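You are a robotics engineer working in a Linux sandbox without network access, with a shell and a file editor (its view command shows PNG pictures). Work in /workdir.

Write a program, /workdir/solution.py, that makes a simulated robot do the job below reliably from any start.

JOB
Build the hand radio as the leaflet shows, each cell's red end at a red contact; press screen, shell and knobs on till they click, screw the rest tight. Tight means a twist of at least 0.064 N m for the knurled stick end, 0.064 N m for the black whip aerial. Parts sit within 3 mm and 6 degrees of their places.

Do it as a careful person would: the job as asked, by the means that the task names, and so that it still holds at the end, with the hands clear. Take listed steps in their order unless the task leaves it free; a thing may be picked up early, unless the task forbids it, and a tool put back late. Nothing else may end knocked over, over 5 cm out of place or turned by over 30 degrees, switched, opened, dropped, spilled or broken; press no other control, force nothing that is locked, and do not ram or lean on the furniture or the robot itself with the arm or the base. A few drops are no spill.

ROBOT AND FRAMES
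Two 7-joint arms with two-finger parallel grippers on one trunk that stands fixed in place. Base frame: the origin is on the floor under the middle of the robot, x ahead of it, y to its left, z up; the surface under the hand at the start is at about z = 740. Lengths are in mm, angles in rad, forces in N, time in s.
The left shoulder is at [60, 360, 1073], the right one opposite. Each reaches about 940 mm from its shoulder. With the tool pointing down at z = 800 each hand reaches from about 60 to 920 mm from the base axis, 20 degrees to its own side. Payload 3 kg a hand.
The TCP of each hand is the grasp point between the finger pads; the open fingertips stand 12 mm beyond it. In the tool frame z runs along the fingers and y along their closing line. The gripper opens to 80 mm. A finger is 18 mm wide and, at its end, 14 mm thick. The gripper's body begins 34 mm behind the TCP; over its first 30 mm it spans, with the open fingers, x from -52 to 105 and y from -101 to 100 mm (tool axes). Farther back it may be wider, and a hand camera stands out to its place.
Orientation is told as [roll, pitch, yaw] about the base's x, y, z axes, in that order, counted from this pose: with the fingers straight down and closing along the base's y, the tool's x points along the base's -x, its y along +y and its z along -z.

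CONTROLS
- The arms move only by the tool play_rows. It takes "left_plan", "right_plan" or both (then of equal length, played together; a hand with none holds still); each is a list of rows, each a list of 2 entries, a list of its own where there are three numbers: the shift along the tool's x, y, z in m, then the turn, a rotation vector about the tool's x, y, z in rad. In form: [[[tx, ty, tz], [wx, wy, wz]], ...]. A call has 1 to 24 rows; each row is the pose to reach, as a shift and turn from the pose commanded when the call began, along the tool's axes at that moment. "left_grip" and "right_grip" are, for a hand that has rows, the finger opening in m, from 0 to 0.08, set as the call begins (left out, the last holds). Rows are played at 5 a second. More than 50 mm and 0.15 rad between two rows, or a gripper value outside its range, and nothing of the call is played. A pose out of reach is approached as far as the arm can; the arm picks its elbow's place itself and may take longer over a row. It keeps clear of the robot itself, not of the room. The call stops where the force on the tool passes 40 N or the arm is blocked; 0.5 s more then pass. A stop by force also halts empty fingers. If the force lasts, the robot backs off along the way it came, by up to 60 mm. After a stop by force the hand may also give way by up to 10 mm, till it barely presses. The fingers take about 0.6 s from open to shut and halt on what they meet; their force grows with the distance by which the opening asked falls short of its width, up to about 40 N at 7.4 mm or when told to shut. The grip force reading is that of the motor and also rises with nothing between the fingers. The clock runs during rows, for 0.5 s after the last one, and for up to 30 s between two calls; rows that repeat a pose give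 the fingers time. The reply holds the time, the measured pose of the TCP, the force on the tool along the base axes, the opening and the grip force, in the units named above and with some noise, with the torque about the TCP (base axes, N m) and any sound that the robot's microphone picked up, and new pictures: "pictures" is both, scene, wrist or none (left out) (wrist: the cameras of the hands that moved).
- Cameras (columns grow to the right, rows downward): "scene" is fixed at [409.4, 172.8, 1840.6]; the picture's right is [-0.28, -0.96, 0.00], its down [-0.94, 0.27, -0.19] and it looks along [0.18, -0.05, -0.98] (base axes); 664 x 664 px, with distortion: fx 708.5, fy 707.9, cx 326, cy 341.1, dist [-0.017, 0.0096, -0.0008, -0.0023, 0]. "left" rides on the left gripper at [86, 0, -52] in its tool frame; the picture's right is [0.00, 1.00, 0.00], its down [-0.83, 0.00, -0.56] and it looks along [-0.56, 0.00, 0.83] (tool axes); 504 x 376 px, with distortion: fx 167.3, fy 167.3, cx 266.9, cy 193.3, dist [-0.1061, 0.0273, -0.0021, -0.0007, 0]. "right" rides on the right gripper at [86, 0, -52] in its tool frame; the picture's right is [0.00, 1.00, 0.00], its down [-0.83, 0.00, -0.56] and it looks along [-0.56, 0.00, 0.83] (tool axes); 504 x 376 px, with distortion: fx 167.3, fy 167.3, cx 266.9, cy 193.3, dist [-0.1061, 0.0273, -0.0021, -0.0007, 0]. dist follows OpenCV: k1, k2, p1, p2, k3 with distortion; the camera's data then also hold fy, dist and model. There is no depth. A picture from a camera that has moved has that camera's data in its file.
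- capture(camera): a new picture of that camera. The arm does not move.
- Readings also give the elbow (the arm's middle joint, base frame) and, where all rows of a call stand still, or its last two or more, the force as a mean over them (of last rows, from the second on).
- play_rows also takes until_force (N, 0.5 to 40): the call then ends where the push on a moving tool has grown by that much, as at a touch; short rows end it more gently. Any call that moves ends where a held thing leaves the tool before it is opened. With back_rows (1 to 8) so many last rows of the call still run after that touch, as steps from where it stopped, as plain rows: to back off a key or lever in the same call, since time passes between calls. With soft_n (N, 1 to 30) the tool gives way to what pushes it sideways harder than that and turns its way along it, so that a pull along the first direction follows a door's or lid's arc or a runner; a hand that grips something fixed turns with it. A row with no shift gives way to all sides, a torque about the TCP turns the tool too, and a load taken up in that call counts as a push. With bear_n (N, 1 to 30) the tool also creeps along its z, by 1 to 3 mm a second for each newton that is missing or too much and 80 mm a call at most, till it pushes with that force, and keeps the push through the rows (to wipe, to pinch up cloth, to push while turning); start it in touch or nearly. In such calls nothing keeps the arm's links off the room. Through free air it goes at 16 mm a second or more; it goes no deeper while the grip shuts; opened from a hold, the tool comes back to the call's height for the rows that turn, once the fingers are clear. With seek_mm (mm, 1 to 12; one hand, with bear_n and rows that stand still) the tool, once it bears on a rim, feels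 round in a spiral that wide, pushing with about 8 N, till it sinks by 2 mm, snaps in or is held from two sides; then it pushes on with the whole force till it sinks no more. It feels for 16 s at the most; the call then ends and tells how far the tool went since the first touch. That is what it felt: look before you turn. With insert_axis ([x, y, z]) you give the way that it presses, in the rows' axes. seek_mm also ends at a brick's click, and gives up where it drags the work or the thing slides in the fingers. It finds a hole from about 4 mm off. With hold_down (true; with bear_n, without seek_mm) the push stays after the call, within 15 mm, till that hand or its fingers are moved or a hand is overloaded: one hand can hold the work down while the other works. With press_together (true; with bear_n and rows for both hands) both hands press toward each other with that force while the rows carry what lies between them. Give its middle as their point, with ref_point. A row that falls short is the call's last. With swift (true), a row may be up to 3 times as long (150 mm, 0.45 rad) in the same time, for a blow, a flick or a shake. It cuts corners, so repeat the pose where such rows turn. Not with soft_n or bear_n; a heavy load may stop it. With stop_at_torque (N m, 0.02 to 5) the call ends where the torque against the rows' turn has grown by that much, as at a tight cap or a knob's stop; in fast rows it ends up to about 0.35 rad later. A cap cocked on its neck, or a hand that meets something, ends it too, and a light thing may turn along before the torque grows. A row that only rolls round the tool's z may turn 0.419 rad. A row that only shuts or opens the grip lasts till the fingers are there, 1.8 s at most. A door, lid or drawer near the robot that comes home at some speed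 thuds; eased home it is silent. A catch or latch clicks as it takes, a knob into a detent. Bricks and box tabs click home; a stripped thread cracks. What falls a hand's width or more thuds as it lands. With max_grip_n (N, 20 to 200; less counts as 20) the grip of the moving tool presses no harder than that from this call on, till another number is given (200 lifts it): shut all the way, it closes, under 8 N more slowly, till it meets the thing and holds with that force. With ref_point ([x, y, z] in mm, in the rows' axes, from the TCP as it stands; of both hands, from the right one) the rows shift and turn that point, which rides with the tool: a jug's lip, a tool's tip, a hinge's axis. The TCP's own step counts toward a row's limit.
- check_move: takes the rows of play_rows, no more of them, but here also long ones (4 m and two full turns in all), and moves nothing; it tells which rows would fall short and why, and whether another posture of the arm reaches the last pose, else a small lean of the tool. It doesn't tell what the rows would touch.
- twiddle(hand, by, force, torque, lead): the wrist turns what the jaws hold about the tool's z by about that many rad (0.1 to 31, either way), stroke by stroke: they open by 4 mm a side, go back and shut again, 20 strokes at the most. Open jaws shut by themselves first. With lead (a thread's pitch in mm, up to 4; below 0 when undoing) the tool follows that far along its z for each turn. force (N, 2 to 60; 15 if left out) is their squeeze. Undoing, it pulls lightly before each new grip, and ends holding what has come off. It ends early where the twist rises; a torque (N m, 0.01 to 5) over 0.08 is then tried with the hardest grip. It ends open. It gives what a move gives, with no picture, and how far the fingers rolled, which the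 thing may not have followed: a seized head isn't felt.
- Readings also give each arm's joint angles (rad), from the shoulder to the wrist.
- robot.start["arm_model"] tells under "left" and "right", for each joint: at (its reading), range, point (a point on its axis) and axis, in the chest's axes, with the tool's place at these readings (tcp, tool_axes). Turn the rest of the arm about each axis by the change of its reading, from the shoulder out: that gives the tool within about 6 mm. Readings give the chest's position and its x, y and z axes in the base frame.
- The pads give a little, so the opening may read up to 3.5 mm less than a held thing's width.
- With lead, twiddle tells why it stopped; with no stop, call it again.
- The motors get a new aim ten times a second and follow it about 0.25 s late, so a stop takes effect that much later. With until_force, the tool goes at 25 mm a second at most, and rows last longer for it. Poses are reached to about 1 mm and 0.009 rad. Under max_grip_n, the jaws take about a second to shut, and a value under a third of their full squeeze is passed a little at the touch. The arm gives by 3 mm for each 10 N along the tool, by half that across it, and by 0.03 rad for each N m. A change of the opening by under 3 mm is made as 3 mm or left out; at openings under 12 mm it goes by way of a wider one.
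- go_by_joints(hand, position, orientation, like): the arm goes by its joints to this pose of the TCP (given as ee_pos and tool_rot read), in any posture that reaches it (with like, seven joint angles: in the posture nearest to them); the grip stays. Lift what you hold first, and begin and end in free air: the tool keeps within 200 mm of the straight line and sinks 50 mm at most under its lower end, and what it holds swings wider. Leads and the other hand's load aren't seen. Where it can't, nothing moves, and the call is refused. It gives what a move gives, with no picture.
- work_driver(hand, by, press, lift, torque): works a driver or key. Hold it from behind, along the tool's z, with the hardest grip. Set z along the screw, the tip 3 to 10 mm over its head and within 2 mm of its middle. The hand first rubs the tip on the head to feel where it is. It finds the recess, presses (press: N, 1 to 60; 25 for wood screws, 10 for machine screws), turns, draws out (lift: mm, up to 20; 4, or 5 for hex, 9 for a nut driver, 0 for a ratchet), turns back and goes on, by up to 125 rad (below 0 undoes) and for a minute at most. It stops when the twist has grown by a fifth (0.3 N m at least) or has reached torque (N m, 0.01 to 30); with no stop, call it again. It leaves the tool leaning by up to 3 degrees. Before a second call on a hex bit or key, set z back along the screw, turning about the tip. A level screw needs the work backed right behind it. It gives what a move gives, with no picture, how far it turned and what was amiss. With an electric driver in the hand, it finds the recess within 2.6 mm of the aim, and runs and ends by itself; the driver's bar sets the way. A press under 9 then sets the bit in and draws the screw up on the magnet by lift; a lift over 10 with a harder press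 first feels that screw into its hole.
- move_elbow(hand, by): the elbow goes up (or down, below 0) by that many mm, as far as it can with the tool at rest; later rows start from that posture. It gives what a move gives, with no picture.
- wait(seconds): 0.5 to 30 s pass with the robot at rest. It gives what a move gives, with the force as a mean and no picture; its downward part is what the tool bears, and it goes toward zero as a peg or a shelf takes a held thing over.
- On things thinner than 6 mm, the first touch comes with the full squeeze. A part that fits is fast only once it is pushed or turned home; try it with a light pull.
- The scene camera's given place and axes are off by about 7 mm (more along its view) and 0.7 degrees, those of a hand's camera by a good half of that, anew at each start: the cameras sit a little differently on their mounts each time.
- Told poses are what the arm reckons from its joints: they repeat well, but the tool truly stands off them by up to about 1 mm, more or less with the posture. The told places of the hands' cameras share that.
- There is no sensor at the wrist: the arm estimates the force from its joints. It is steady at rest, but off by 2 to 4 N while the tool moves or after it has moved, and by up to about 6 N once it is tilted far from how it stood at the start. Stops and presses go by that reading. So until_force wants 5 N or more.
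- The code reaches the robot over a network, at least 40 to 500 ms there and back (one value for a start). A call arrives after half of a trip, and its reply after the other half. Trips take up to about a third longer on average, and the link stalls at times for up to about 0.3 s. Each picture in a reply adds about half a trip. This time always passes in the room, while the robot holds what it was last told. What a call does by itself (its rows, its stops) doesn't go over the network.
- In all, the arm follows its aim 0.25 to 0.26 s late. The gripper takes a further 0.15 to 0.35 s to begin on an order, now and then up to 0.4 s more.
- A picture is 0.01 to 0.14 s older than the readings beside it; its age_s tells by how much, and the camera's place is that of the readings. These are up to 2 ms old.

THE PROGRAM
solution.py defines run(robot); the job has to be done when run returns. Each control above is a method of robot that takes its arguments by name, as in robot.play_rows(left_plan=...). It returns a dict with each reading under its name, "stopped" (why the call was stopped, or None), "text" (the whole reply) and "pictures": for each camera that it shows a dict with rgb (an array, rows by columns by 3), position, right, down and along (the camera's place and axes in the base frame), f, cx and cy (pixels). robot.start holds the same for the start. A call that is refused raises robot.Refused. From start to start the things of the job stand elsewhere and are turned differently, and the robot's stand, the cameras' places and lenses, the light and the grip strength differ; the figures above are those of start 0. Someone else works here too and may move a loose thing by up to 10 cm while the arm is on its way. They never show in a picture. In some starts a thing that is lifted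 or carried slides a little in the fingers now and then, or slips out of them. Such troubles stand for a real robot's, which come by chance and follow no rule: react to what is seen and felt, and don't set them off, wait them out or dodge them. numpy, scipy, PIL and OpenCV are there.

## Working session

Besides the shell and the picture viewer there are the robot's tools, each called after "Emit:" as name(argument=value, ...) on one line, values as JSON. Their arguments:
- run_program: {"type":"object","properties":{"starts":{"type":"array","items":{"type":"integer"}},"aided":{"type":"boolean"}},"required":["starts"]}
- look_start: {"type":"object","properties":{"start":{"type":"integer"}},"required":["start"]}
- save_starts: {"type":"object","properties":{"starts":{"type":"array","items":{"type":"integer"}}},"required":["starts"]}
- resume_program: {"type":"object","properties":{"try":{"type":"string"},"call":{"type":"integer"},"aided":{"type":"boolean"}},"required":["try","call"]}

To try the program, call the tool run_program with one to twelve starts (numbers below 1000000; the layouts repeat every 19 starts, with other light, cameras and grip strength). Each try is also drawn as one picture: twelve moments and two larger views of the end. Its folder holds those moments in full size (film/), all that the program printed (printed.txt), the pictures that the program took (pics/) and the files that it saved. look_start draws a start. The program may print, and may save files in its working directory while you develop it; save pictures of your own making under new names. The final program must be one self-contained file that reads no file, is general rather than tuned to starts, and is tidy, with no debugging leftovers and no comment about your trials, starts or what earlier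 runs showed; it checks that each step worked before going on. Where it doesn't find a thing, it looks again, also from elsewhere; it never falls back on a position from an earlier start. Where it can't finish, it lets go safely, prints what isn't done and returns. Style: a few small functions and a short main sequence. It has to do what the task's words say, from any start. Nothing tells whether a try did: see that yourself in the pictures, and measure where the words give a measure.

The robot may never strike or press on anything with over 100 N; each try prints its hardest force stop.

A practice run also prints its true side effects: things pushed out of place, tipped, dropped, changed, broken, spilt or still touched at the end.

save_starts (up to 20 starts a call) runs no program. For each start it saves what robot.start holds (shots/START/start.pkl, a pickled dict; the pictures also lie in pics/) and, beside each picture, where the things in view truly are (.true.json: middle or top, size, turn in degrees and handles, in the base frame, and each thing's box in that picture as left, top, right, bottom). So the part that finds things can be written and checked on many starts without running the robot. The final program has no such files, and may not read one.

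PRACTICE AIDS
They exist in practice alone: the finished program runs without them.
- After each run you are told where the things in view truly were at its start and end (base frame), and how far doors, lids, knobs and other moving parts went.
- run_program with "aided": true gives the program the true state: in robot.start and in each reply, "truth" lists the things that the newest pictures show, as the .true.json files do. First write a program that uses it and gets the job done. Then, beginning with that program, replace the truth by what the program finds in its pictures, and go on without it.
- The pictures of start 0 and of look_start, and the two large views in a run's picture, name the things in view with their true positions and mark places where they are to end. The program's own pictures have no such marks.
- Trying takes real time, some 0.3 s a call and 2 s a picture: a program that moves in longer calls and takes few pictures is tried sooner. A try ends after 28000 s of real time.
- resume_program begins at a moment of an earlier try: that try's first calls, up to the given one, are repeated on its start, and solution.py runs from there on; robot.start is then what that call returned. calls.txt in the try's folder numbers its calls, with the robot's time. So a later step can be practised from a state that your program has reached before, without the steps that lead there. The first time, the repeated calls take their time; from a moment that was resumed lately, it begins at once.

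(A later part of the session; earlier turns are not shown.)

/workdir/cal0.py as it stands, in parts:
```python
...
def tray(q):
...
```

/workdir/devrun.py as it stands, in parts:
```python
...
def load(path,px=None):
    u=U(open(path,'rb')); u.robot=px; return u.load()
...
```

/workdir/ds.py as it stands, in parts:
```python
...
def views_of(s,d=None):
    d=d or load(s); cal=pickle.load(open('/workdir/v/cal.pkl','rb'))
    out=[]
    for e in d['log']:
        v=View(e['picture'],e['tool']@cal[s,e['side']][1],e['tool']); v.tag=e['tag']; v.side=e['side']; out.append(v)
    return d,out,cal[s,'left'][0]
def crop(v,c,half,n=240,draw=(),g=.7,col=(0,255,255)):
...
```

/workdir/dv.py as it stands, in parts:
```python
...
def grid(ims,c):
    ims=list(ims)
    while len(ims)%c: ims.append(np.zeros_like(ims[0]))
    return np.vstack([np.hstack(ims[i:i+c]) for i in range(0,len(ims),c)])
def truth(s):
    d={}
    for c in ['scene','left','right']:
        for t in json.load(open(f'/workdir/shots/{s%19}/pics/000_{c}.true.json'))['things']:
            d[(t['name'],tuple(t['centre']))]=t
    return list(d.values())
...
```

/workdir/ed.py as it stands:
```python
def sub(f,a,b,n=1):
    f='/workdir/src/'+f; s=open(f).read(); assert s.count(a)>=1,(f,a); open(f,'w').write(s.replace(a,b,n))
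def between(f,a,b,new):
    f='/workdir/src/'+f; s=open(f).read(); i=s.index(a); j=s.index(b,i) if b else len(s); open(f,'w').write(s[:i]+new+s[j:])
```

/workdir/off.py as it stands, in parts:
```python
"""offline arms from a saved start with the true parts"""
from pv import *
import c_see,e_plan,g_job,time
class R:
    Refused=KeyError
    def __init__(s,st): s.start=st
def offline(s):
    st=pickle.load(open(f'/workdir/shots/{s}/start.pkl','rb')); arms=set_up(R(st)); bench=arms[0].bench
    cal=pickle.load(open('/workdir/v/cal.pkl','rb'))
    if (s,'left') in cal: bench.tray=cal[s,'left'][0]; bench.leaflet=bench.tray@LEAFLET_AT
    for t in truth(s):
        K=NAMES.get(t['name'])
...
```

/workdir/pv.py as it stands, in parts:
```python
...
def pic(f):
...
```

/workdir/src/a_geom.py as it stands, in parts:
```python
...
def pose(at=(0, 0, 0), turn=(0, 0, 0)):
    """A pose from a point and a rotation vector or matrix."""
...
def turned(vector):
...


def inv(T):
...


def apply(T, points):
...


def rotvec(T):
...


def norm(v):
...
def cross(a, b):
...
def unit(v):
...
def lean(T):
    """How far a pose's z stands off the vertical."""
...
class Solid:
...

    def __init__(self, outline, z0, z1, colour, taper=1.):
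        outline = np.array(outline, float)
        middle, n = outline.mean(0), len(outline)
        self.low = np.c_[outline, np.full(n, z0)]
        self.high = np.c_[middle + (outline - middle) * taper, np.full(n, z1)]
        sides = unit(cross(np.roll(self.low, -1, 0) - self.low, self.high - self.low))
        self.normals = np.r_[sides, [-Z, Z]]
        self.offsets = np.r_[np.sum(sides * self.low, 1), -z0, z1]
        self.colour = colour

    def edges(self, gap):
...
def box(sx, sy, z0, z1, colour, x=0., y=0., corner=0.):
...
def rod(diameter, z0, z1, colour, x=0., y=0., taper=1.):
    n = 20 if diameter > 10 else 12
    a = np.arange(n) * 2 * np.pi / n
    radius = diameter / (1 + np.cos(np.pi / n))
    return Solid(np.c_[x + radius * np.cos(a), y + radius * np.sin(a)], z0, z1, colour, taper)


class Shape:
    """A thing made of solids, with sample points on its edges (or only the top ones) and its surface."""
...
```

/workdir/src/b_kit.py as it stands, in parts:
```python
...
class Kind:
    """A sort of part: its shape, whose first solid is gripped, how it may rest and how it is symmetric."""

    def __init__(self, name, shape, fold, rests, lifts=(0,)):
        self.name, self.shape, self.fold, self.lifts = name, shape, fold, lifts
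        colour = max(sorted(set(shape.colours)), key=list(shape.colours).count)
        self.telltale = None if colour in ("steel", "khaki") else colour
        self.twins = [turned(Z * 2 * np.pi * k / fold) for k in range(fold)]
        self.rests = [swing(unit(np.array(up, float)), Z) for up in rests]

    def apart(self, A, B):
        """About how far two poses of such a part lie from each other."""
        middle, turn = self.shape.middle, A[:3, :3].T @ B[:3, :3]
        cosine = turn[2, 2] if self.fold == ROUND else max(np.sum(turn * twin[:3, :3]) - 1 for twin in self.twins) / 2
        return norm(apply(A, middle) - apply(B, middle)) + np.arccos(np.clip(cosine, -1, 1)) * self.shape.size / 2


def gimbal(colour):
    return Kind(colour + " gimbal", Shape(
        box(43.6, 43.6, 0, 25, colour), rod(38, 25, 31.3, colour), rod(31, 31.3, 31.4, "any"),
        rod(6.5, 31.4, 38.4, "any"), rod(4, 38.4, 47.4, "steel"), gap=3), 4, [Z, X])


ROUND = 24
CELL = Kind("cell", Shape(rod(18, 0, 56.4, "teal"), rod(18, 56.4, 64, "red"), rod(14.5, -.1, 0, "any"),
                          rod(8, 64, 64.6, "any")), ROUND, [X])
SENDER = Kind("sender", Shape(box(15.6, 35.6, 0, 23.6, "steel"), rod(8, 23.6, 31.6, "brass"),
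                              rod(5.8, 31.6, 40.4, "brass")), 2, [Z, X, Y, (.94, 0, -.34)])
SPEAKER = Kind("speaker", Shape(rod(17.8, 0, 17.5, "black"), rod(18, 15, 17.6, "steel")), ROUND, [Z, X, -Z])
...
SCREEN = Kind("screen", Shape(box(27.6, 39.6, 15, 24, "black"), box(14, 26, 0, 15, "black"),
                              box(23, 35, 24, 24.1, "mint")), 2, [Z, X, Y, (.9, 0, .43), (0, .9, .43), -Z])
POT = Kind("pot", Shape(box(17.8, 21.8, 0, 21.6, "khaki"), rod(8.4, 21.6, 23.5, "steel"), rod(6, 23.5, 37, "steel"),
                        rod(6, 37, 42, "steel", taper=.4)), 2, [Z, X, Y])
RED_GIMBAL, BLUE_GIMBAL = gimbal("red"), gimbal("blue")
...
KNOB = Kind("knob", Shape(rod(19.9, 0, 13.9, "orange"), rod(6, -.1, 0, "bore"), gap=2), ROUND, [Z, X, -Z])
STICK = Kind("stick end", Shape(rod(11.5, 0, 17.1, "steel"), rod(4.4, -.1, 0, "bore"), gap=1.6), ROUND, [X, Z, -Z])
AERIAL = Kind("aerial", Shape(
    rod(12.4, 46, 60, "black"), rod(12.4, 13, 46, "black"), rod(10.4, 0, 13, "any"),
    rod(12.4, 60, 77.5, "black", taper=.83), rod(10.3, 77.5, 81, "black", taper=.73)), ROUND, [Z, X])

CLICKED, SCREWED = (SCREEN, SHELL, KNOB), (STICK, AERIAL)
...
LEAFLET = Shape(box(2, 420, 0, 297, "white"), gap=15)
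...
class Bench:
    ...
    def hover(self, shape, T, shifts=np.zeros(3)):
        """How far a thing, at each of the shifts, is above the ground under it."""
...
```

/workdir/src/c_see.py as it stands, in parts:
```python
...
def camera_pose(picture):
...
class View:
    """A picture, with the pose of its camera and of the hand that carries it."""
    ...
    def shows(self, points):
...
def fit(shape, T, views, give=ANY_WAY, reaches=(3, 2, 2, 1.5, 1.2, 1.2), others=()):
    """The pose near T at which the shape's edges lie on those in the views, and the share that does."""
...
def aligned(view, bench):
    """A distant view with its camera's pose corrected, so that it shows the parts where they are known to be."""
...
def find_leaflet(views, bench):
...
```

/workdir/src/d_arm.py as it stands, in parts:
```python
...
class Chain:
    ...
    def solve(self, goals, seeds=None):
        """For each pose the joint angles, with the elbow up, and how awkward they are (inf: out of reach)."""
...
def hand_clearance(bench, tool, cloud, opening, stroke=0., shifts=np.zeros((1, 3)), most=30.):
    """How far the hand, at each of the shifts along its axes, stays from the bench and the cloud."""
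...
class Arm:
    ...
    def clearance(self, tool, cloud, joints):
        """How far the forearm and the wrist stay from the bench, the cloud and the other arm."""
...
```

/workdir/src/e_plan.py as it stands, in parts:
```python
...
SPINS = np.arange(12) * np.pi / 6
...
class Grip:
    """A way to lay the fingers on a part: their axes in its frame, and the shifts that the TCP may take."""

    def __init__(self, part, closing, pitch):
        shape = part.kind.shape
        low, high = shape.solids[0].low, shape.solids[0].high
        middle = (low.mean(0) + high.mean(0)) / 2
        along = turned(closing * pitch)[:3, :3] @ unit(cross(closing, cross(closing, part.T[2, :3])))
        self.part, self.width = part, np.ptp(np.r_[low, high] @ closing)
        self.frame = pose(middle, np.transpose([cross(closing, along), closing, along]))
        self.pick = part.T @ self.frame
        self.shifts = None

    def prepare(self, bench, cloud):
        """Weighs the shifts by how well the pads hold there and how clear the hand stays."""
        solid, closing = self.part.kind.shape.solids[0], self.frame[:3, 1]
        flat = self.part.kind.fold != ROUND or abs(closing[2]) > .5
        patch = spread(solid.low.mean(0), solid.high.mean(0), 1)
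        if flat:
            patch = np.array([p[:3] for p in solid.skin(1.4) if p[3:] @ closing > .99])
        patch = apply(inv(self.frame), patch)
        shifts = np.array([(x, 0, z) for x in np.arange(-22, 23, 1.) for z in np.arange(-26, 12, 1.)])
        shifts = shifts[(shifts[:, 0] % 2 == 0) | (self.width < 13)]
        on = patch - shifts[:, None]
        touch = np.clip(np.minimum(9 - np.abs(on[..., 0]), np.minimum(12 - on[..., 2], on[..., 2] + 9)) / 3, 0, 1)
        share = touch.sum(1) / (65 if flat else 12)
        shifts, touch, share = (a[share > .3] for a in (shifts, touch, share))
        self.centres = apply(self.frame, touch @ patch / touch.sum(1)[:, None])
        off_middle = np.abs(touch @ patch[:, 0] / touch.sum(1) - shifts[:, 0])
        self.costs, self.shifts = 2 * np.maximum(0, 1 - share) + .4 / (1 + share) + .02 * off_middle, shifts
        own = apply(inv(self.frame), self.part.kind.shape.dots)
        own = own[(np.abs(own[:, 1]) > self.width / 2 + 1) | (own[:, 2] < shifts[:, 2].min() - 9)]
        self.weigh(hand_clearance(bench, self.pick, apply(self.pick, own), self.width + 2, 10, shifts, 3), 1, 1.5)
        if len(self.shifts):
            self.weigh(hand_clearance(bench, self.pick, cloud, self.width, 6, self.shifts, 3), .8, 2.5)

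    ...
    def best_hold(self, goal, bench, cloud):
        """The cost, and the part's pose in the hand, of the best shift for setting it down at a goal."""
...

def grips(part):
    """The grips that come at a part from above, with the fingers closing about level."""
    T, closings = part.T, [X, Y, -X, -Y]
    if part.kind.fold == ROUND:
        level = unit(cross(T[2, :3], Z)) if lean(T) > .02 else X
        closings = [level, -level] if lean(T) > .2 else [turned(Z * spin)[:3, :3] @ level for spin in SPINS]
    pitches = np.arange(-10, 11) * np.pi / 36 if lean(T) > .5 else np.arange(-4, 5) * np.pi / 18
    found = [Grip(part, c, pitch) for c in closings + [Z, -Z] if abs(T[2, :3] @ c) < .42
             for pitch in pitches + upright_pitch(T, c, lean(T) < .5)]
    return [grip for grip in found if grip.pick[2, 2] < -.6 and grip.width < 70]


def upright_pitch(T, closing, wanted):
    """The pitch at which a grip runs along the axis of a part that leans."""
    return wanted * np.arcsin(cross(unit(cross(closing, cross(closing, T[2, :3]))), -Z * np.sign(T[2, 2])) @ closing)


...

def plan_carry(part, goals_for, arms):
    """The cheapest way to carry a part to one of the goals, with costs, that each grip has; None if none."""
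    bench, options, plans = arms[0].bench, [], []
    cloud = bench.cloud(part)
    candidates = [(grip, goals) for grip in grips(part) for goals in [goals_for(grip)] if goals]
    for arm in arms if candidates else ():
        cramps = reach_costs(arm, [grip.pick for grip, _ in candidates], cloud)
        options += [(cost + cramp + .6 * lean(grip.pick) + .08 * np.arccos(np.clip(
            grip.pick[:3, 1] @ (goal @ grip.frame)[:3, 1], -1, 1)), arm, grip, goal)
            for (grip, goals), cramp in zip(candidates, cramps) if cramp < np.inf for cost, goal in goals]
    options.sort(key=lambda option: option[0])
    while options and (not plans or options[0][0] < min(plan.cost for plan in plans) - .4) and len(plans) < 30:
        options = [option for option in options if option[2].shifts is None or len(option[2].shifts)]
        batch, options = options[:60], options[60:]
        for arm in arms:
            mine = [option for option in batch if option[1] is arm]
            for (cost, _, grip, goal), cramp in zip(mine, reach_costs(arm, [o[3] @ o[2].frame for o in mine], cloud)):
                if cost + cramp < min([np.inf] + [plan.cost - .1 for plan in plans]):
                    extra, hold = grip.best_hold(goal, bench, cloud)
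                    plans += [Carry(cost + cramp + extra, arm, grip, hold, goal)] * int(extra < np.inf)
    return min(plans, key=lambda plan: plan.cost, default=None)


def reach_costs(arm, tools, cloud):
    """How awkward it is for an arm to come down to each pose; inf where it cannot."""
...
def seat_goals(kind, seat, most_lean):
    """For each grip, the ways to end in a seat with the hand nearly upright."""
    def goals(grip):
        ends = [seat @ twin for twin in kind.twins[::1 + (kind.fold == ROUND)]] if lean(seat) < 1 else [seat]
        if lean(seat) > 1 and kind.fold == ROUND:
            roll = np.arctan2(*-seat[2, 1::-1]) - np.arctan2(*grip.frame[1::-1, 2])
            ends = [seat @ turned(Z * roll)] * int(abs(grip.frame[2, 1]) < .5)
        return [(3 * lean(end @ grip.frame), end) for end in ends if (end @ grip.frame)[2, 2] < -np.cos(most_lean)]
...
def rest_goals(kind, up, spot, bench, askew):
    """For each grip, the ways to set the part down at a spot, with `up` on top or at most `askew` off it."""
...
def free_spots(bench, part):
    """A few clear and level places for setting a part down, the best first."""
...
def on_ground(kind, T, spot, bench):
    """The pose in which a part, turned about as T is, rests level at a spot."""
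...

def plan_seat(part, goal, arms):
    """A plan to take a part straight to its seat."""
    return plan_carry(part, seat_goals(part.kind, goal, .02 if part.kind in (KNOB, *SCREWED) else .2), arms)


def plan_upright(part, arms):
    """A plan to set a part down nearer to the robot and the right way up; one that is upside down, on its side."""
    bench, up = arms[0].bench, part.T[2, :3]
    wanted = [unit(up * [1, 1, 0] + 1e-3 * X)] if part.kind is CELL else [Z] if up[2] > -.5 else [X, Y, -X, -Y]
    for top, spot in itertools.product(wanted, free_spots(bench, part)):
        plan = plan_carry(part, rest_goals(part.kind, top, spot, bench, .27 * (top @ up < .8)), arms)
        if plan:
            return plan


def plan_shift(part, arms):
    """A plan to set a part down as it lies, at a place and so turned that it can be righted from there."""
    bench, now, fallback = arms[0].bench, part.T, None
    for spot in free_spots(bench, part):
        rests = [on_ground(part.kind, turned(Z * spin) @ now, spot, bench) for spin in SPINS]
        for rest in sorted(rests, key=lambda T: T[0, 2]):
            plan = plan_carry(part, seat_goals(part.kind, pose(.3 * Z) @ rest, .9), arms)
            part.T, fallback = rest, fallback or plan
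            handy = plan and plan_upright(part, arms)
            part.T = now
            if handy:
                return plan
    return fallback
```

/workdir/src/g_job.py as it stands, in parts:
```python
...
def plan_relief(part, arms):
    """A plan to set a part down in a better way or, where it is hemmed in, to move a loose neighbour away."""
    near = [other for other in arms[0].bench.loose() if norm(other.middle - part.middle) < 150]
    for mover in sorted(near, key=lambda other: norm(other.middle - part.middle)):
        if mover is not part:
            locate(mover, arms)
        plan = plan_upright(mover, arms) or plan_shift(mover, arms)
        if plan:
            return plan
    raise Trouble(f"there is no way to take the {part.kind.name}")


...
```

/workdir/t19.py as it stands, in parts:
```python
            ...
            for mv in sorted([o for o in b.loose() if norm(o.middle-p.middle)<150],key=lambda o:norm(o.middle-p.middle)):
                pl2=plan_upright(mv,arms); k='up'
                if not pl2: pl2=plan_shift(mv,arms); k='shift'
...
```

View /workdir/v/a.png

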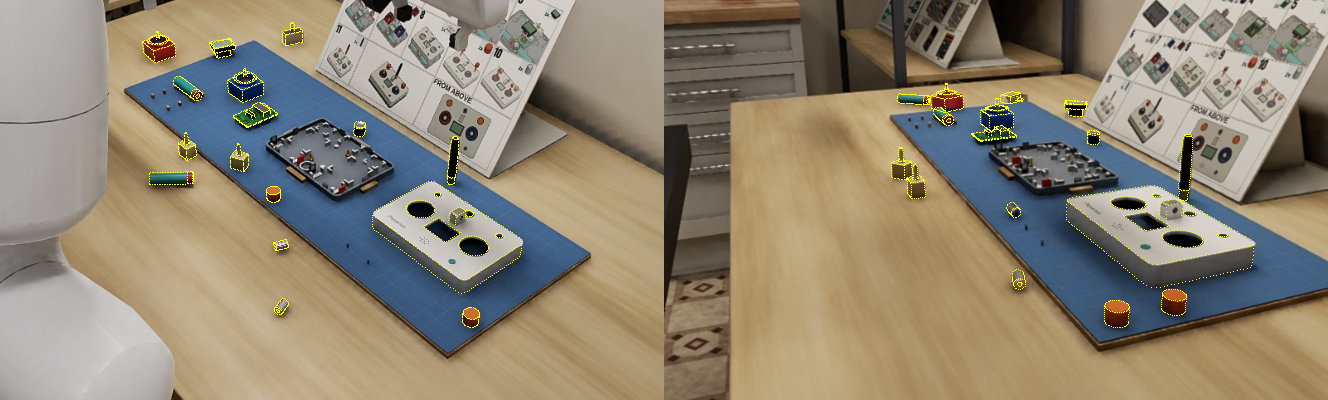

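```bash
cd /workdir; cat > t17.py <<'E'
from off import *
for s,K in ((0,STICK),(6,STICK),(7,STICK),(14,STICK),(11,SENDER)):
    arms=offline(s); b=arms[0].bench
    print(s,b.tray[:3,3],[(t['centre'],t['tilt'],t['yaw']) for t in truth(s) if NAMES.get(t['name']) is K])
    for p in b.parts:
        if p.kind is not K: continue
        cloud=b.cloud(p); G=grips(p)
        for g in G: g.prepare(b,cloud)
        R=[reach_costs(a,[g.pick for g in G],cloud) for a in arms]
        print('  ',apply(inv(b.tray),p.middle),p.T[:3,2],p.T[:3,0],round(b.hover(K.shape,p.T),1),len(G),'shifts',sum(len(g.shifts)>0 for g in G),'reach',[int(np.isfinite(r).sum()) for r in R],'both',sum(len(g.shifts)>0 and min(a,c)<9 for g,a,c in zip(G,*R)))
        if s==11:
            for g,r in zip(G,R[0]): print(g.pick[:3,1],g.pick[:3,2],len(g.shifts),r,arms[0].chain.solve(pose(Z*8)@g.pick)[1],round(arms[0].clearance(g.pick,cloud,arms[0].chain.solve(g.pick)[0][0])))
E
OMP_NUM_THREADS=1 python t17.py
```

```text
0 [700.64  51.04 748.9 ] [([534.0, 29.0, 746.0], 90, -105.0), ([544.0, -131.0, 746.0], 90, 162.0)]
   [-166.66  -21.9    -2.9 ] [ 0.97 -0.26  0.  ] [ 0. -0. -1.] 0.3 84 shifts 30 reach [76, 82] both 30
   [-156.8 -181.9   -2.9] [-0.31 -0.95  0.  ] [-0. -0. -1.] 0.3 84 shifts 28 reach [73, 80] both 28
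6 [700.04 -49.71 749.23] [([566.0, -322.0, 755.0], 90, -166.0), ([546.0, -353.0, 746.0], 87, -158.0)]
   [-134.18 -272.22    5.77] [ 0.24 -0.97  0.  ] [ 0. -0. -1.] -0.0 84 shifts 54 reach [13, 74] both 47
   [-154.2  -303.21   -3.23] [ 0.37 -0.93  0.  ] [ 0. -0. -1.] -0.0 84 shifts 15 reach [11, 72] both 9
7 [650.11  50.1  749.59] [([489.0, -208.0, 746.0], 90, -81.0), ([491.0, -251.0, 746.0], 90, -147.0)]
   [-160.8  -258.29   -3.59] [0.99 0.16 0.  ] [ 0.  0. -1.] -0.4 84 shifts 30 reach [70, 70] both 30
   [-158.75 -301.29   -3.59] [ 0.54 -0.84  0.  ] [ 0. -0. -1.] -0.4 84 shifts 12 reach [64, 70] both 12
14 [650.6   -0.17 750.12] [([545.0, -127.0, 755.0], 90, 177.0), ([493.0, -267.0, 746.0], 90, -17.0)]
   [-105.54 -126.88    4.88] [-0.05 -1.    0.  ] [-0. -0. -1.] -0.9 84 shifts 55 reach [70, 78] both 55
   [-157.47 -266.91   -4.12] [0.29 0.96 0.  ] [ 0.  0. -1.] -0.9 84 shifts 20 reach [52, 72] both 20
11 [645. -45. 749.] [([858.0, 185.0, 760.0], 0, -21.0)]
   [213. 230.  11.] [0. 0. 1.] [0.36 0.93 0.  ] -0.2 36 shifts 0 reach [4, 0] both 0
[0.36 0.93 0.  ] [ 0.6  -0.23 -0.77] 0 0.058033980210788434 [0.06] 10
[0.36 0.93 0.  ] [ 0.47 -0.18 -0.87] 0 0.019765994597810744 [0.02] 15
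[0.36 0.93 0.  ] [ 0.32 -0.12 -0.94] 0 inf [0.01] 0
[0.36 0.93 0.  ] [ 0.16 -0.06 -0.98] 0 inf [0.19] -18
[0.36 0.93 0.  ] [ 0.  0. -1.] 0 inf [inf] -38
[0.36 0.93 0.  ] [-0.16  0.06 -0.98] 0 inf [inf] -61
[0.36 0.93 0.  ] [-0.32  0.12 -0.94] 0 inf [inf] -77
[0.36 0.93 0.  ] [-0.47  0.18 -0.87] 0 inf [inf] -89
[0.36 0.93 0.  ] [-0.6   0.23 -0.77] 0 inf [inf] -100
[-0.93  0.36  0.  ] [ 0.23  0.6  -0.77] 0 inf [inf] -23
[-0.93  0.36  0.  ] [ 0.18  0.47 -0.87] 0 inf [inf] -23
[-0.93  0.36  0.  ] [ 0.12  0.32 -0.94] 0 inf [inf] -26
[-0.93  0.36  0.  ] [ 0.06  0.16 -0.98] 0 inf [inf] -31
[-0.93  0.36  0.  ] [ 0.  0. -1.] 0 inf [inf] -38
[-0.93  0.36  0.  ] [-0.06 -0.16 -0.98] 0 inf [inf] -28
[-0.93  0.36  0.  ] [-0.12 -0.32 -0.94] 0 inf [inf] -4
[-0.93  0.36  0.  ] [-0.18 -0.47 -0.87] 0 inf [inf] 18
[-0.93  0.36  0.  ] [-0.23 -0.6  -0.77] 0 inf [inf] 36
[-0.36 -0.93  0.  ] [-0.6   0.23 -0.77] 0 inf [inf] -100
[-0.36 -0.93  0.  ] [-0.47  0.18 -0.87] 0 inf [inf] -89
[-0.36 -0.93  0.  ] [-0.32  0.12 -0.94] 0 inf [inf] -77
[-0.36 -0.93  0.  ] [-0.16  0.06 -0.98] 0 inf [inf] -61
[-0.36 -0.93  0.  ] [ 0.  0. -1.] 0 inf [inf] -38
[-0.36 -0.93  0.  ] [ 0.16 -0.06 -0.98] 0 inf [0.46] -18
[-0.36 -0.93  0.  ] [ 0.32 -0.12 -0.94] 0 inf [0.43] 0
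[-0.36 -0.93  0.  ] [ 0.47 -0.18 -0.87] 0 0.7318928778405319 [0.71] 15
[-0.36 -0.93  0.  ] [ 0.6  -0.23 -0.77] 0 0.9229629669912008 [0.85] 10
[ 0.93 -0.36  0.  ] [-0.23 -0.6  -0.77] 0 inf [inf] 36
[ 0.93 -0.36  0.  ] [-0.18 -0.47 -0.87] 0 inf [inf] 18
[ 0.93 -0.36  0.  ] [-0.12 -0.32 -0.94] 0 inf [inf] -4
[ 0.93 -0.36  0.  ] [-0.06 -0.16 -0.98] 0 inf [inf] -28
[ 0.93 -0.36  0.  ] [ 0.  0. -1.] 0 inf [inf] -38
[ 0.93 -0.36  0.  ] [ 0.06  0.16 -0.98] 0 inf [inf] -31
[ 0.93 -0.36  0.  ] [ 0.12  0.32 -0.94] 0 inf [inf] -26
[ 0.93 -0.36  0.  ] [ 0.18  0.47 -0.87] 0 inf [inf] -23
[ 0.93 -0.36  0.  ] [ 0.23  0.6  -0.77] 0 inf [inf] -23
```

```bash
cd /workdir; cat > e1.py <<'E'
from ed import *
sub('a_geom.py','''    def __init__(self, outline, z0, z1, colour, taper=1.):
''','''    def __init__(self, outline, z0, z1, colour, taper=1., is_round=False):
''')
sub('a_geom.py','        self.colour = colour\n','        self.colour, self.is_round = colour, is_round\n')
sub('a_geom.py','z0, z1, colour, taper)\n\n\nclass Shape','z0, z1, colour, taper, True)\n\n\nclass Shape')
sub('b_kit.py','''    """A sort of part: its shape, whose first solid is gripped, how it may rest and how it is symmetric."""

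    def __init__(self, name, shape, fold, rests, lifts=(0,)):
        self.name, self.shape, self.fold, self.lifts = name, shape, fold, lifts
''','''    """A sort of part: its shape, how it is symmetric, how it may rest and how many of its solids may be gripped."""

    def __init__(self, name, shape, fold, rests, lifts=(0,), handles=1):
        self.name, self.shape, self.fold, self.lifts = name, shape, fold, lifts
        self.handles = shape.solids[:handles]
''')
sub('b_kit.py','gap=3), 4, [Z, X])','gap=3), 4, [Z, X], handles=2)')
sub('b_kit.py','2, [Z, X, Y, (.94, 0, -.34)])','2, [Z, X, Y, (.94, 0, -.34)], handles=2)')
sub('b_kit.py','(0, .9, .43), -Z])','(0, .9, .43), -Z], handles=2)')
sub('b_kit.py','rod(8.4, 21.6, 23.5, "steel"), rod(6, 23.5, 37, "steel"),','rod(6, 23.5, 37, "steel"), rod(8.4, 21.6, 23.5, "steel"),')
sub('b_kit.py','taper=.4)), 2, [Z, X, Y])','taper=.4)), 2, [Z, X, Y], handles=2)')
sub('b_kit.py','taper=.73)), ROUND, [Z, X])','taper=.73)), ROUND, [Z, X], handles=2)')
sub('e_plan.py','''    def __init__(self, part, closing, pitch):
        shape = part.kind.shape
        low, high = shape.solids[0].low, shape.solids[0].high
''','''    def __init__(self, part, solid, closing, pitch):
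        low, high = solid.low, solid.high
''')
sub('e_plan.py','self.part, self.width = part, np.ptp','self.part, self.solid, self.width = part, solid, np.ptp')
sub('e_plan.py','''        solid, closing = self.part.kind.shape.solids[0], self.frame[:3, 1]
        flat = self.part.kind.fold != ROUND or abs(closing[2]) > .5
''','''        solid, closing = self.solid, self.frame[:3, 1]
        flat = not solid.is_round or abs(closing[2]) > .5
''')
between('e_plan.py','def grips(','def upright_pitch','''def grips(part, solid):
    """The grips that come at a solid of a part from above, with the fingers closing about level."""
    T, closings = part.T, [X, Y, -X, -Y]
    if solid.is_round:
        level = unit(cross(T[2, :3], Z)) if lean(T) > .02 else X
        closings = [level, -level] if lean(T) > .2 else [turned(Z * spin)[:3, :3] @ level for spin in SPINS]
    pitches = np.arange(-10, 11) * np.pi / 36 if lean(T) > .5 else np.arange(-4, 5) * np.pi / 18
    found = [Grip(part, solid, c, pitch) for c in closings + [Z, -Z] if abs(T[2, :3] @ c) < .42
             for pitch in pitches + upright_pitch(T, c, lean(T) < .5)]
    return [grip for grip in found if grip.pick[2, 2] < -.6 and grip.width < 70]


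''')
sub('e_plan.py','def plan_carry(part, goals_for, arms):','def plan_carry(part, handle, goals_for, arms):')
sub('e_plan.py','for grip in grips(part) for','for grip in grips(part, handle) for')
between('e_plan.py','def plan_seat(',None,'''def plan_seat(part, goal, arms):
    """A plan to take a part straight to its seat."""
    most_lean = .02 if part.kind in (KNOB, *SCREWED) else .2
    return plan_carry(part, part.kind.handles[0], seat_goals(part.kind, goal, most_lean), arms)


def plan_upright(part, handle, arms):
    """A plan to set a part down nearer to the robot and the right way up; one that is upside down, on its side."""
    bench, up = arms[0].bench, part.T[2, :3]
    wanted = [unit(up * [1, 1, 0] + 1e-3 * X)] if part.kind is CELL else [Z] if up[2] > -.5 else [X, Y, -X, -Y]
    for top, spot in itertools.product(wanted, free_spots(bench, part)):
        plan = plan_carry(part, handle, rest_goals(part.kind, top, spot, bench, .27 * (top @ up < .8)), arms)
        if plan:
            return plan


def plan_shift(part, handle, arms):
    """A plan to set a part down as it lies, at a place and so turned that it can be righted from there."""
    bench, now, fallback = arms[0].bench, part.T, None
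    for spot in free_spots(bench, part):
        rests = [on_ground(part.kind, turned(Z * spin) @ now, spot, bench) for spin in SPINS]
        for rest in sorted(rests, key=lambda T: T[0, 2]):
            plan = plan_carry(part, handle, seat_goals(part.kind, pose(.3 * Z) @ rest, .9), arms)
            part.T, fallback = rest, fallback or plan
            handy = plan and plan_upright(part, part.kind.handles[0], arms)
            part.T = now
            if handy:
                return plan
    return fallback


def plan_rest(part, arms):
    """A plan to set a part down somewhere else, if it can be, in a better way."""
    plans = (planner(part, handle, arms) for handle in part.kind.handles for planner in (plan_upright, plan_shift))
    return next(filter(None, plans), None)
''')
sub('g_job.py','plan = plan_upright(mover, arms) or plan_shift(mover, arms)','plan = plan_rest(mover, arms)')
E
python e1.py; sed -i "s/pl2=plan_upright(mv,arms); k='up'/pl2=plan_rest(mv,arms); k=pl2 and ('up' if lean(pl2.goal)<.4 else 'lay')+str(round(pl2.width))/; /if not pl2: pl2=plan_shift/d" t19.py; cat > t17.py <<'E'
from off import *
arms=offline(0); b=arms[0].bench
p=[p for p in b.parts if p.kind is STICK][1]; h=STICK.handles[0]; cloud=b.cloud(p)
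print(free_spots(b,p)); spot=free_spots(b,p)[0]
rest=on_ground(p.kind,p.T,spot,b); print(rest,b.hover(STICK.shape,rest))
f=seat_goals(p.kind,pose(.3*Z)@rest,.9)
for g in grips(p,h):
    gl=f(g); g.prepare(b,cloud)
    if len(g.shifts): print(g.pick[:3,1],g.pick[:3,2],len(g.shifts),[(round(c,2),(e@g.frame)[:3,2],g.best_hold(e,b,cloud)[0]) for c,e in gl])
print(plan_upright(p,h,arms),plan_shift(p,h,arms))
E
OMP_NUM_THREADS=1 python t17.py;OMP_NUM_THREADS=1 python t19.py 11
```

```text
[array([436.65,  38.81, 739.9 ]), array([532.74, -57.11, 739.9 ]), array([460.6 ,  98.83, 739.9 ])]
[[ -0.     0.95  -0.31 439.28]
 [ -0.    -0.31  -0.95  46.89]
 [ -1.     0.     0.   745.69]
 [  0.     0.     0.     1.  ]] 0.0
[-0.31 -0.95  0.  ] [-0.25  0.08 -0.97] 9 []
[-0.31 -0.95  0.  ] [-0.17  0.05 -0.98] 9 []
[-0.31 -0.95  0.  ] [-0.08  0.03 -1.  ] 10 []
[-0.31 -0.95  0.  ] [-0. -0. -1.] 9 []
[-0.31 -0.95  0.  ] [ 0.08 -0.03 -1.  ] 4 []
[-0.31 -0.95  0.  ] [ 0.17 -0.05 -0.98] 2 []
[-0.31 -0.95  0.  ] [ 0.25 -0.08 -0.97] 1 []
[-0.31 -0.95  0.  ] [ 0.4  -0.13 -0.91] 1 []
[-0.31 -0.95  0.  ] [ 0.48 -0.15 -0.87] 6 []
[-0.31 -0.95  0.  ] [ 0.55 -0.18 -0.82] 6 []
[-0.31 -0.95  0.  ] [ 0.61 -0.2  -0.77] 5 []
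[-0.31 -0.95  0.  ] [ 0.67 -0.22 -0.71] 6 []
[-0.31 -0.95  0.  ] [ 0.73 -0.24 -0.64] 5 []
[ 0.31  0.95 -0.  ] [ 0.48 -0.15 -0.87] 6 []
[ 0.31  0.95 -0.  ] [ 0.4  -0.13 -0.91] 1 []
[ 0.31  0.95 -0.  ] [ 0.25 -0.08 -0.97] 1 []
[ 0.31  0.95 -0.  ] [ 0.17 -0.05 -0.98] 2 []
[ 0.31  0.95 -0.  ] [ 0.08 -0.03 -1.  ] 4 []
[ 0.31  0.95 -0.  ] [-0. -0. -1.] 9 []
[ 0.31  0.95 -0.  ] [-0.08  0.03 -1.  ] 10 []
[ 0.31  0.95 -0.  ] [-0.17  0.05 -0.98] 9 []
[ 0.31  0.95 -0.  ] [-0.25  0.08 -0.97] 9 []
[ 0.31  0.95 -0.  ] [-0.33  0.11 -0.94] 8 []
[ 0.31  0.95 -0.  ] [-0.4   0.13 -0.91] 8 []
[ 0.31  0.95 -0.  ] [-0.48  0.15 -0.87] 6 []
[ 0.31  0.95 -0.  ] [-0.55  0.18 -0.82] 6 []
[ 0.31  0.95 -0.  ] [-0.61  0.2  -0.77] 5 []
[ 0.31  0.95 -0.  ] [-0.67  0.22 -0.71] 1 []
None None
11 66 [] ['sender up18:speaker(0.2) FAIL None', 'board  2.3', 'stick end up12(3.6) 0.2', 'stick end up12(3.4) 0.2']
```

```bash
cd /workdir; python - <<'E'
from ed import *
sub('e_plan.py','ends = [seat @ turned(Z * roll)] * int(abs(grip.frame[2, 1]) < .5)','ends = [seat @ turned(Z * roll)] * int(kind is not CELL or abs(grip.frame[2, 1]) < .5)')
E
ls runs/*/ck_*bearings*; cat > t17.py <<'E'
from off import *
for f in sorted(glob.glob('runs/*/ck_*bearings*')):
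    b=devrun.load(f)['state'][0][0].bench; L=inv(b.tray)@b.leaflet; print(f,L[:3,3],rotvec(L))
arms=offline(11); b=arms[0].bench; B=devrun.load(glob.glob('runs/011_start11/ck_*bearings*')[0])['state'][0][0].bench; b.tray,b.leaflet=B.tray,B.leaflet
p=[p for p in b.parts if p.kind is SENDER][0]; h=SENDER.handles[1]; cloud=b.cloud(p); print(apply(inv(b.tray),p.middle))
for g in grips(p,h):
    g.prepare(b,cloud); q,c=arms[0].chain.solve(pose(Z*8)@g.pick)
    if c[0]<9: print(g.pick[:3,1],g.pick[:3,2],len(g.shifts),c,round(arms[0].clearance(g.pick,cloud,q[0])),hand_clearance(b,g.pick,cloud,8,6))
E
OMP_NUM_THREADS=1 python t17.py
```

```text
runs/007_start0/ck_71_bearings.pkl
runs/007_start3/ck_71_bearings.pkl
runs/008_start0/ck_130_bearings.pkl
runs/008_start11/ck_133_bearings.pkl
runs/008_start3/ck_136_bearings.pkl
runs/008_start8/ck_120_bearings.pkl
runs/009_start11/ck_183_bearings.pkl
runs/009_start3/ck_188_bearings.pklTraceback (most recent call last):
  File "/workdir/t17.py", line 3, in <module>
    b=devrun.load(f)['state'][0][0].bench; L=inv(b.tray)@b.leaflet; print(f,L[:3,3],rotvec(L))
      ~~~~~~~~~~~~~~~~~~~~~~~~~~^^^
TypeError: 'Arm' object is not subscriptable
```

```bash
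cd /workdir; cat > t17.py <<'E'
from off import *
for f in sorted(glob.glob('runs/*/ck_*bearings*')):
    b=devrun.load(f)['state'][0].bench; L=inv(b.tray)@b.leaflet; print(f,L[:3,3],rotvec(L))
arms=offline(11); b=arms[0].bench; B=devrun.load(glob.glob('runs/009_start11/ck_*bearings*')[0])['state'][0].bench; b.tray,b.leaflet=B.tray,B.leaflet
p=[p for p in b.parts if p.kind is SENDER][0]; h=SENDER.handles[1]; cloud=b.cloud(p); print(apply(inv(b.tray),p.middle))
for g in grips(p,h):
    g.prepare(b,cloud); q,c=arms[0].chain.solve(pose(Z*8)@g.pick)
    if c[0]<9: print(g.pick[:3,1],g.pick[:3,2],len(g.shifts),c,round(arms[0].clearance(g.pick,cloud,q[0])),hand_clearance(b,g.pick,cloud,8,6))
v=View(arms[0].robot.start['pictures']['scene'],camera_pose(arms[0].robot.start['pictures']['scene'])); v=aligned(v,b)
ims=[crop(v,p.middle,90,450,[(LEAFLET,b.leaflet),(SENDER.shape,p.T)])]
for f in sorted(glob.glob('runs/009_start11/pics/*left.png')):
    P=pic(f); w=View(P,camera_pose(P))
    if norm(w.eye-p.middle)<200 and w.shows(p.middle) and len(ims)<4: ims.append(crop(w,p.middle,80,450))
cv2.imwrite('v/a.png',grid(ims,4))
E
OMP_NUM_THREADS=1 python t17.py
```

```text
runs/007_start0/ck_71_bearings.pkl [168.4   -1.77  -3.95] [ 0.01  0.55 -0.03]
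runs/007_start3/ck_71_bearings.pkl [164.32  -0.9   -4.61] [ 0.01  0.54 -0.04]
runs/008_start0/ck_130_bearings.pkl [168.32  -2.98  -4.19] [ 0.01  0.54 -0.03]
runs/008_start11/ck_133_bearings.pkl [177.95  -7.49  -8.48] [ 0.01  0.48 -0.03]
runs/008_start3/ck_136_bearings.pkl [164.1   -0.01  -4.57] [ 0.01  0.53 -0.03]
runs/008_start8/ck_120_bearings.pkl [169.01  14.18  -8.11] [-0.    0.48  0.02]Traceback (most recent call last):
  File "/workdir/t17.py", line 3, in <module>
    b=devrun.load(f)['state'][0].bench; L=inv(b.tray)@b.leaflet; print(f,L[:3,3],rotvec(L))
      ^^^^^^^^^^^^^^^^^^^^^^^^^^^^^^^^
AttributeError: 'list' object has no attribute 'bench'
```

View /workdir/v/a.png

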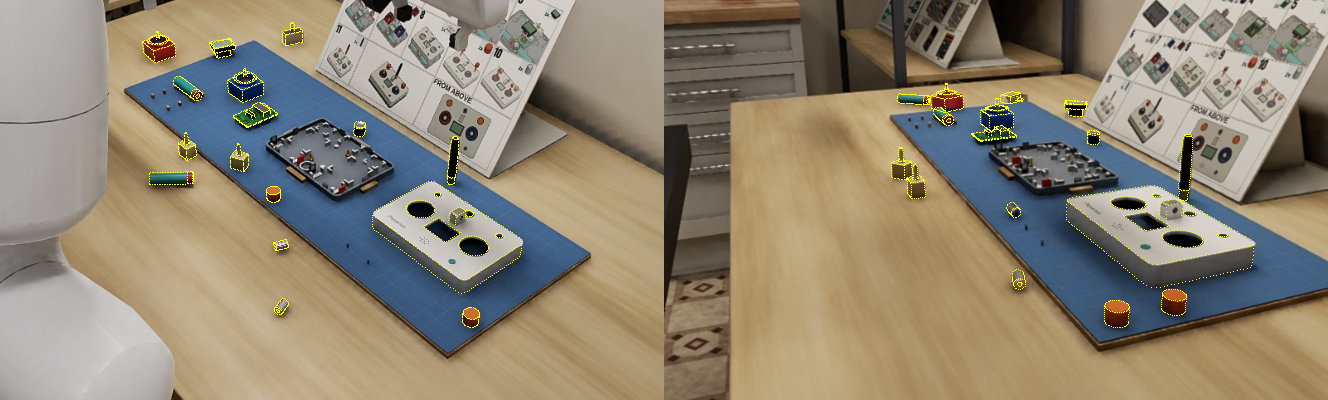

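```bash
cd /workdir; sed -i '2,3d; s/009_start11\/ck/008_start11\/ck/' t17.py; OMP_NUM_THREADS=1 python t17.py
```

```text
[209.22 233.43  10.52]
[0.36 0.93 0.  ] [ 0.6  -0.23 -0.77] 0 [0.06] 31 [-7.78]
[0.36 0.93 0.  ] [ 0.47 -0.18 -0.87] 0 [0.02] 41 [-1.83]
[0.36 0.93 0.  ] [ 0.32 -0.12 -0.94] 0 [0.01] 27 [-4.19]
[0.36 0.93 0.  ] [ 0.16 -0.06 -0.98] 0 [0.08] 9 [-6.43]
[-0.16  0.99  0.  ] [ 0.63  0.1  -0.77] 0 [0.1] 52 [-10.4]
[-0.16  0.99  0.  ] [ 0.49  0.08 -0.87] 0 [0.03] 44 [-20.82]
[-0.16  0.99  0.  ] [ 0.34  0.05 -0.94] 0 [0.01] 29 [-32.42]
[-0.16  0.99  0.  ] [ 0.17  0.03 -0.98] 0 [0.16] 10 [-43.94]
[-0.63  0.78  0.  ] [ 0.5   0.4  -0.77] 0 [0.04] 37 [-47.41]
[-0.63  0.78  0.  ] [ 0.39  0.31 -0.87] 0 [0.03] 29 [-42.18]
[-0.63  0.78  0.  ] [ 0.27  0.22 -0.94] 0 [0.01] 19 [-37.17]
[-0.63  0.78  0.  ] [ 0.13  0.11 -0.98] 0 [0.79] 5 [-33.36]
[-0.99 -0.16  0.  ] [ 0.05 -0.34 -0.94] 1 [1.03] 10 [-3.76]
[-0.99 -0.16  0.  ] [ 0.08 -0.49 -0.87] 0 [0.45] 33 [1.96]
[-0.99 -0.16  0.  ] [ 0.1  -0.63 -0.77] 0 [0.37] 55 [6.79]
[-0.36 -0.93  0.  ] [ 0.16 -0.06 -0.98] 0 [0.35] 9 [-20.56]
[-0.36 -0.93  0.  ] [ 0.32 -0.12 -0.94] 0 [0.42] 27 [-15.27]
[-0.36 -0.93  0.  ] [ 0.47 -0.18 -0.87] 0 [0.7] 41 [-9.12]
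[-0.36 -0.93  0.  ] [ 0.6  -0.23 -0.77] 0 [0.86] 31 [0.48]
[ 0.16 -0.99  0.  ] [ 0.17  0.03 -0.98] 0 [0.16] 10 [-43.94]
[ 0.16 -0.99  0.  ] [ 0.34  0.05 -0.94] 0 [0.01] 29 [-32.42]
[ 0.16 -0.99  0.  ] [ 0.49  0.08 -0.87] 0 [0.03] 44 [-20.82]
[ 0.16 -0.99  0.  ] [ 0.63  0.1  -0.77] 0 [0.1] 52 [-10.4]
[ 0.63 -0.78  0.  ] [ 0.13  0.11 -0.98] 0 [0.8] 5 [-33.36]
[ 0.63 -0.78  0.  ] [ 0.27  0.22 -0.94] 0 [0.01] 19 [-37.17]
[ 0.63 -0.78  0.  ] [ 0.39  0.31 -0.87] 0 [0.03] 29 [-42.18]
[ 0.63 -0.78  0.  ] [ 0.5   0.4  -0.77] 0 [0.04] 37 [-47.41]
[0.99 0.16 0.  ] [ 0.1  -0.63 -0.77] 0 [0.37] 55 [1.22]
[0.99 0.16 0.  ] [ 0.08 -0.49 -0.87] 0 [0.45] 33 [10.41]
[0.99 0.16 0.  ] [ 0.05 -0.34 -0.94] 1 [0.87] 10 [8.02]
[0.78 0.63 0.  ] [ 0.4  -0.5  -0.77] 0 [0.06] 33 [-7.78]
[0.78 0.63 0.  ] [ 0.31 -0.39 -0.87] 0 [0.03] 22 [3.66]
[0.78 0.63 0.  ] [ 0.22 -0.27 -0.94] 0 [0.01] 13 [1.75]
[0.78 0.63 0.  ] [ 0.11 -0.13 -0.98] 0 [0.39] 2 [-5.54]
```

View /workdir/v/a.png

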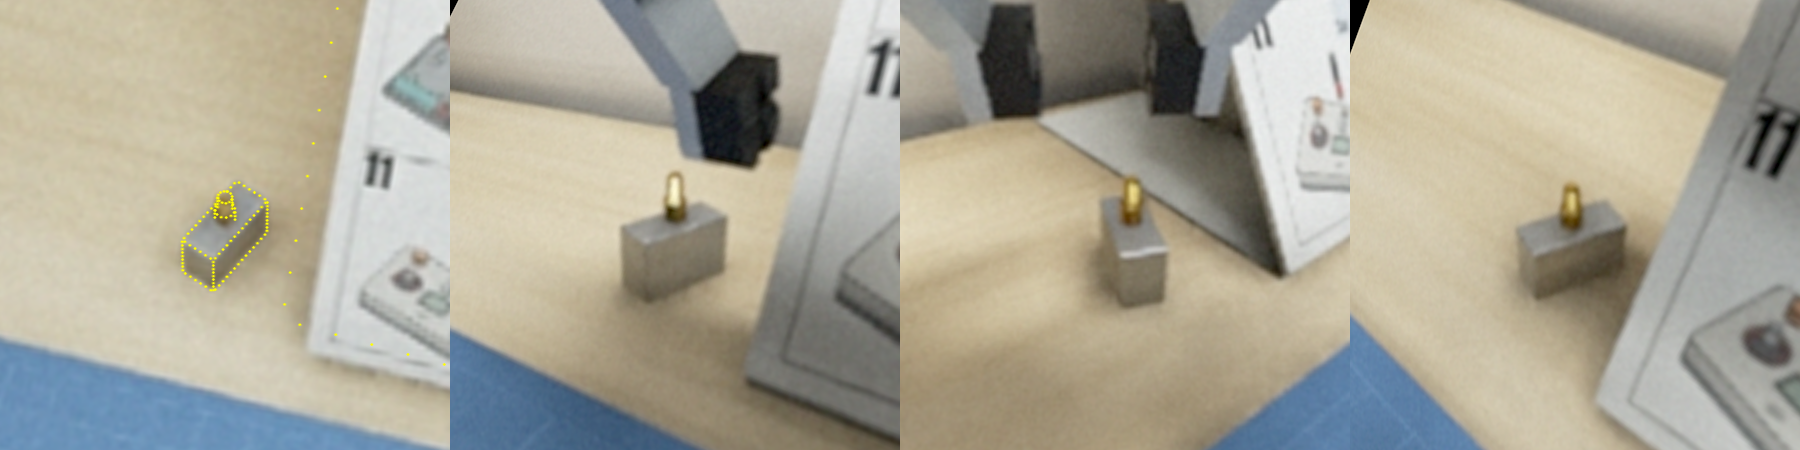

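```bash
cd /workdir; python - <<'E'
from ed import *
sub('b_kit.py','''    """A sort of part: its shape, how it is symmetric, how it may rest and how many of its solids may be gripped."""

    def __init__(self, name, shape, fold, rests, lifts=(0,), handles=1):
        self.name, self.shape, self.fold, self.lifts = name, shape, fold, lifts
        self.handles = shape.solids[:handles]
''','''    """A sort of part: its shape, symmetry and ways to rest. It is gripped by its first solid, or else by a spare."""

    def __init__(self, name, shape, fold, rests, *spare, lifts=(0,)):
        self.name, self.shape, self.fold, self.lifts = name, shape, fold, lifts
        self.handles = shape.solids[0], *spare
''')
sub('b_kit.py','[Z, X], handles=2)\n\n\nROUND','[Z, X], rod(38, 25, 31.3, colour))\n\n\nROUND')
sub('b_kit.py','(.94, 0, -.34)], handles=2)','(.94, 0, -.34)], rod(7, 23.6, 40, "brass"))')
sub('b_kit.py','2, [Z, X, Y, (.9, 0, .43), (0, .9, .43), -Z], handles=2)','2, [Z, X, Y, (.9, 0, .43), (0, .9, .43), -Z],\n              box(14, 26, 0, 15, "black"))')
sub('b_kit.py','2, [Z, X, Y], handles=2)','2, [Z, X, Y], rod(6, 23.5, 37, "steel"))')
sub('b_kit.py','''rod(12.4, 46, 60, "black"), rod(12.4, 13, 46, "black"), rod(10.4, 0, 13, "any"),
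    rod(12.4, 60, 77.5, "black", taper=.83), rod(10.3, 77.5, 81, "black", taper=.73)), ROUND, [Z, X], handles=2)''','''rod(12.4, 46, 60, "black"), rod(12.4, 13, 46, "black"), rod(10.4, 0, 13, "any"),
    rod(12.4, 60, 77.5, "black", taper=.83), rod(10.3, 77.5, 81, "black", taper=.73)), ROUND, [Z, X],
    rod(12.4, 13, 60, "black"))''')
E
cat > t20.py <<'E'
from off import *
ims=[]
for s in STARTS:
    d,views,tray=views_of(s); arms=offline(s); b=arms[0].bench; p=arms[0].robot.start['pictures']['scene']; sc=aligned(View(p,camera_pose(p)),b)
    out=[]
    for V in (views,views+[sc]):
        L=find_leaflet(V,b); T,sh=fit(LEAFLET,L,V,np.array([9,9,.1,1e-5,.02,.03])); l=inv(b.tray)@L; out+=[l[:3,3],rotvec(l),round(sh,2)]
    print(s,*out)
    if s in (0,2,6,13):
        for c in ((0,210,0),(0,-210,0),(0,210,297)):
            c=apply(L,c); vs=sorted([v for v in views if v.shows(c)],key=lambda v:norm(v.eye-c))
            ims+=[crop(v,c,45,250,[(LEAFLET,L)]) for v in (vs+[sc])[:1]+[sc]]
cv2.imwrite('v/a.png',grid(ims,6))
E
OMP_NUM_THREADS=1 python t20.py
```

```text
0 [168.74  -2.87  -4.42] [ 0.01  0.53 -0.03] 0.62 [168.7   -2.88  -4.4 ] [ 0.01  0.53 -0.03] 0.62
1 [164.34  10.67  -4.93] [ 0.    0.53 -0.01] 0.59 [164.41  11.27  -4.6 ] [ 0.    0.53 -0.01] 0.59
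2 [167.78  -8.22  -4.26] [ 0.01  0.54 -0.04] 0.45 [167.86  -8.24  -4.3 ] [ 0.01  0.54 -0.04] 0.44
4 [166.72  -0.37  -4.95] [ 0.    0.52 -0.  ] 0.48 [166.66  -0.34  -4.99] [ 0.    0.52 -0.  ] 0.48
5 [162.15 -12.12  -3.88] [ 0.    0.54 -0.01] 0.54 [162.15 -12.11  -3.86] [ 0.    0.54 -0.01] 0.54
6 [170.29  -8.25  -8.74] [ 0.    0.47 -0.02] 0.47 [168.16  -8.92  -5.81] [ 0.01  0.52 -0.04] 0.48
7 [164.58  -0.17  -4.45] [-0.01  0.53  0.03] 0.6 [164.71  -0.12  -4.53] [-0.01  0.53  0.03] 0.59
10 [170.56 -10.3   -3.89] [ 0.    0.54 -0.01] 0.47 [170.56 -10.32  -3.9 ] [ 0.    0.54 -0.01] 0.46
13 [167.28  -0.55  -4.97] [ 0.    0.53 -0.  ] 0.61 [167.28  -0.38  -4.98] [ 0.    0.52 -0.  ] 0.61
14 [172.53   0.57  -4.98] [ 0.    0.53 -0.02] 0.43 [172.51   0.84  -5.01] [ 0.    0.53 -0.02] 0.42
15 [171.25  -6.13  -4.81] [-0.    0.53  0.  ] 0.5 [171.5   -6.24  -5.03] [-0.    0.52 -0.  ] 0.49
16 [169.24   0.96  -7.4 ] [-0.    0.49  0.02] 0.4 [169.41   0.92  -7.39] [-0.    0.49  0.02] 0.49
```

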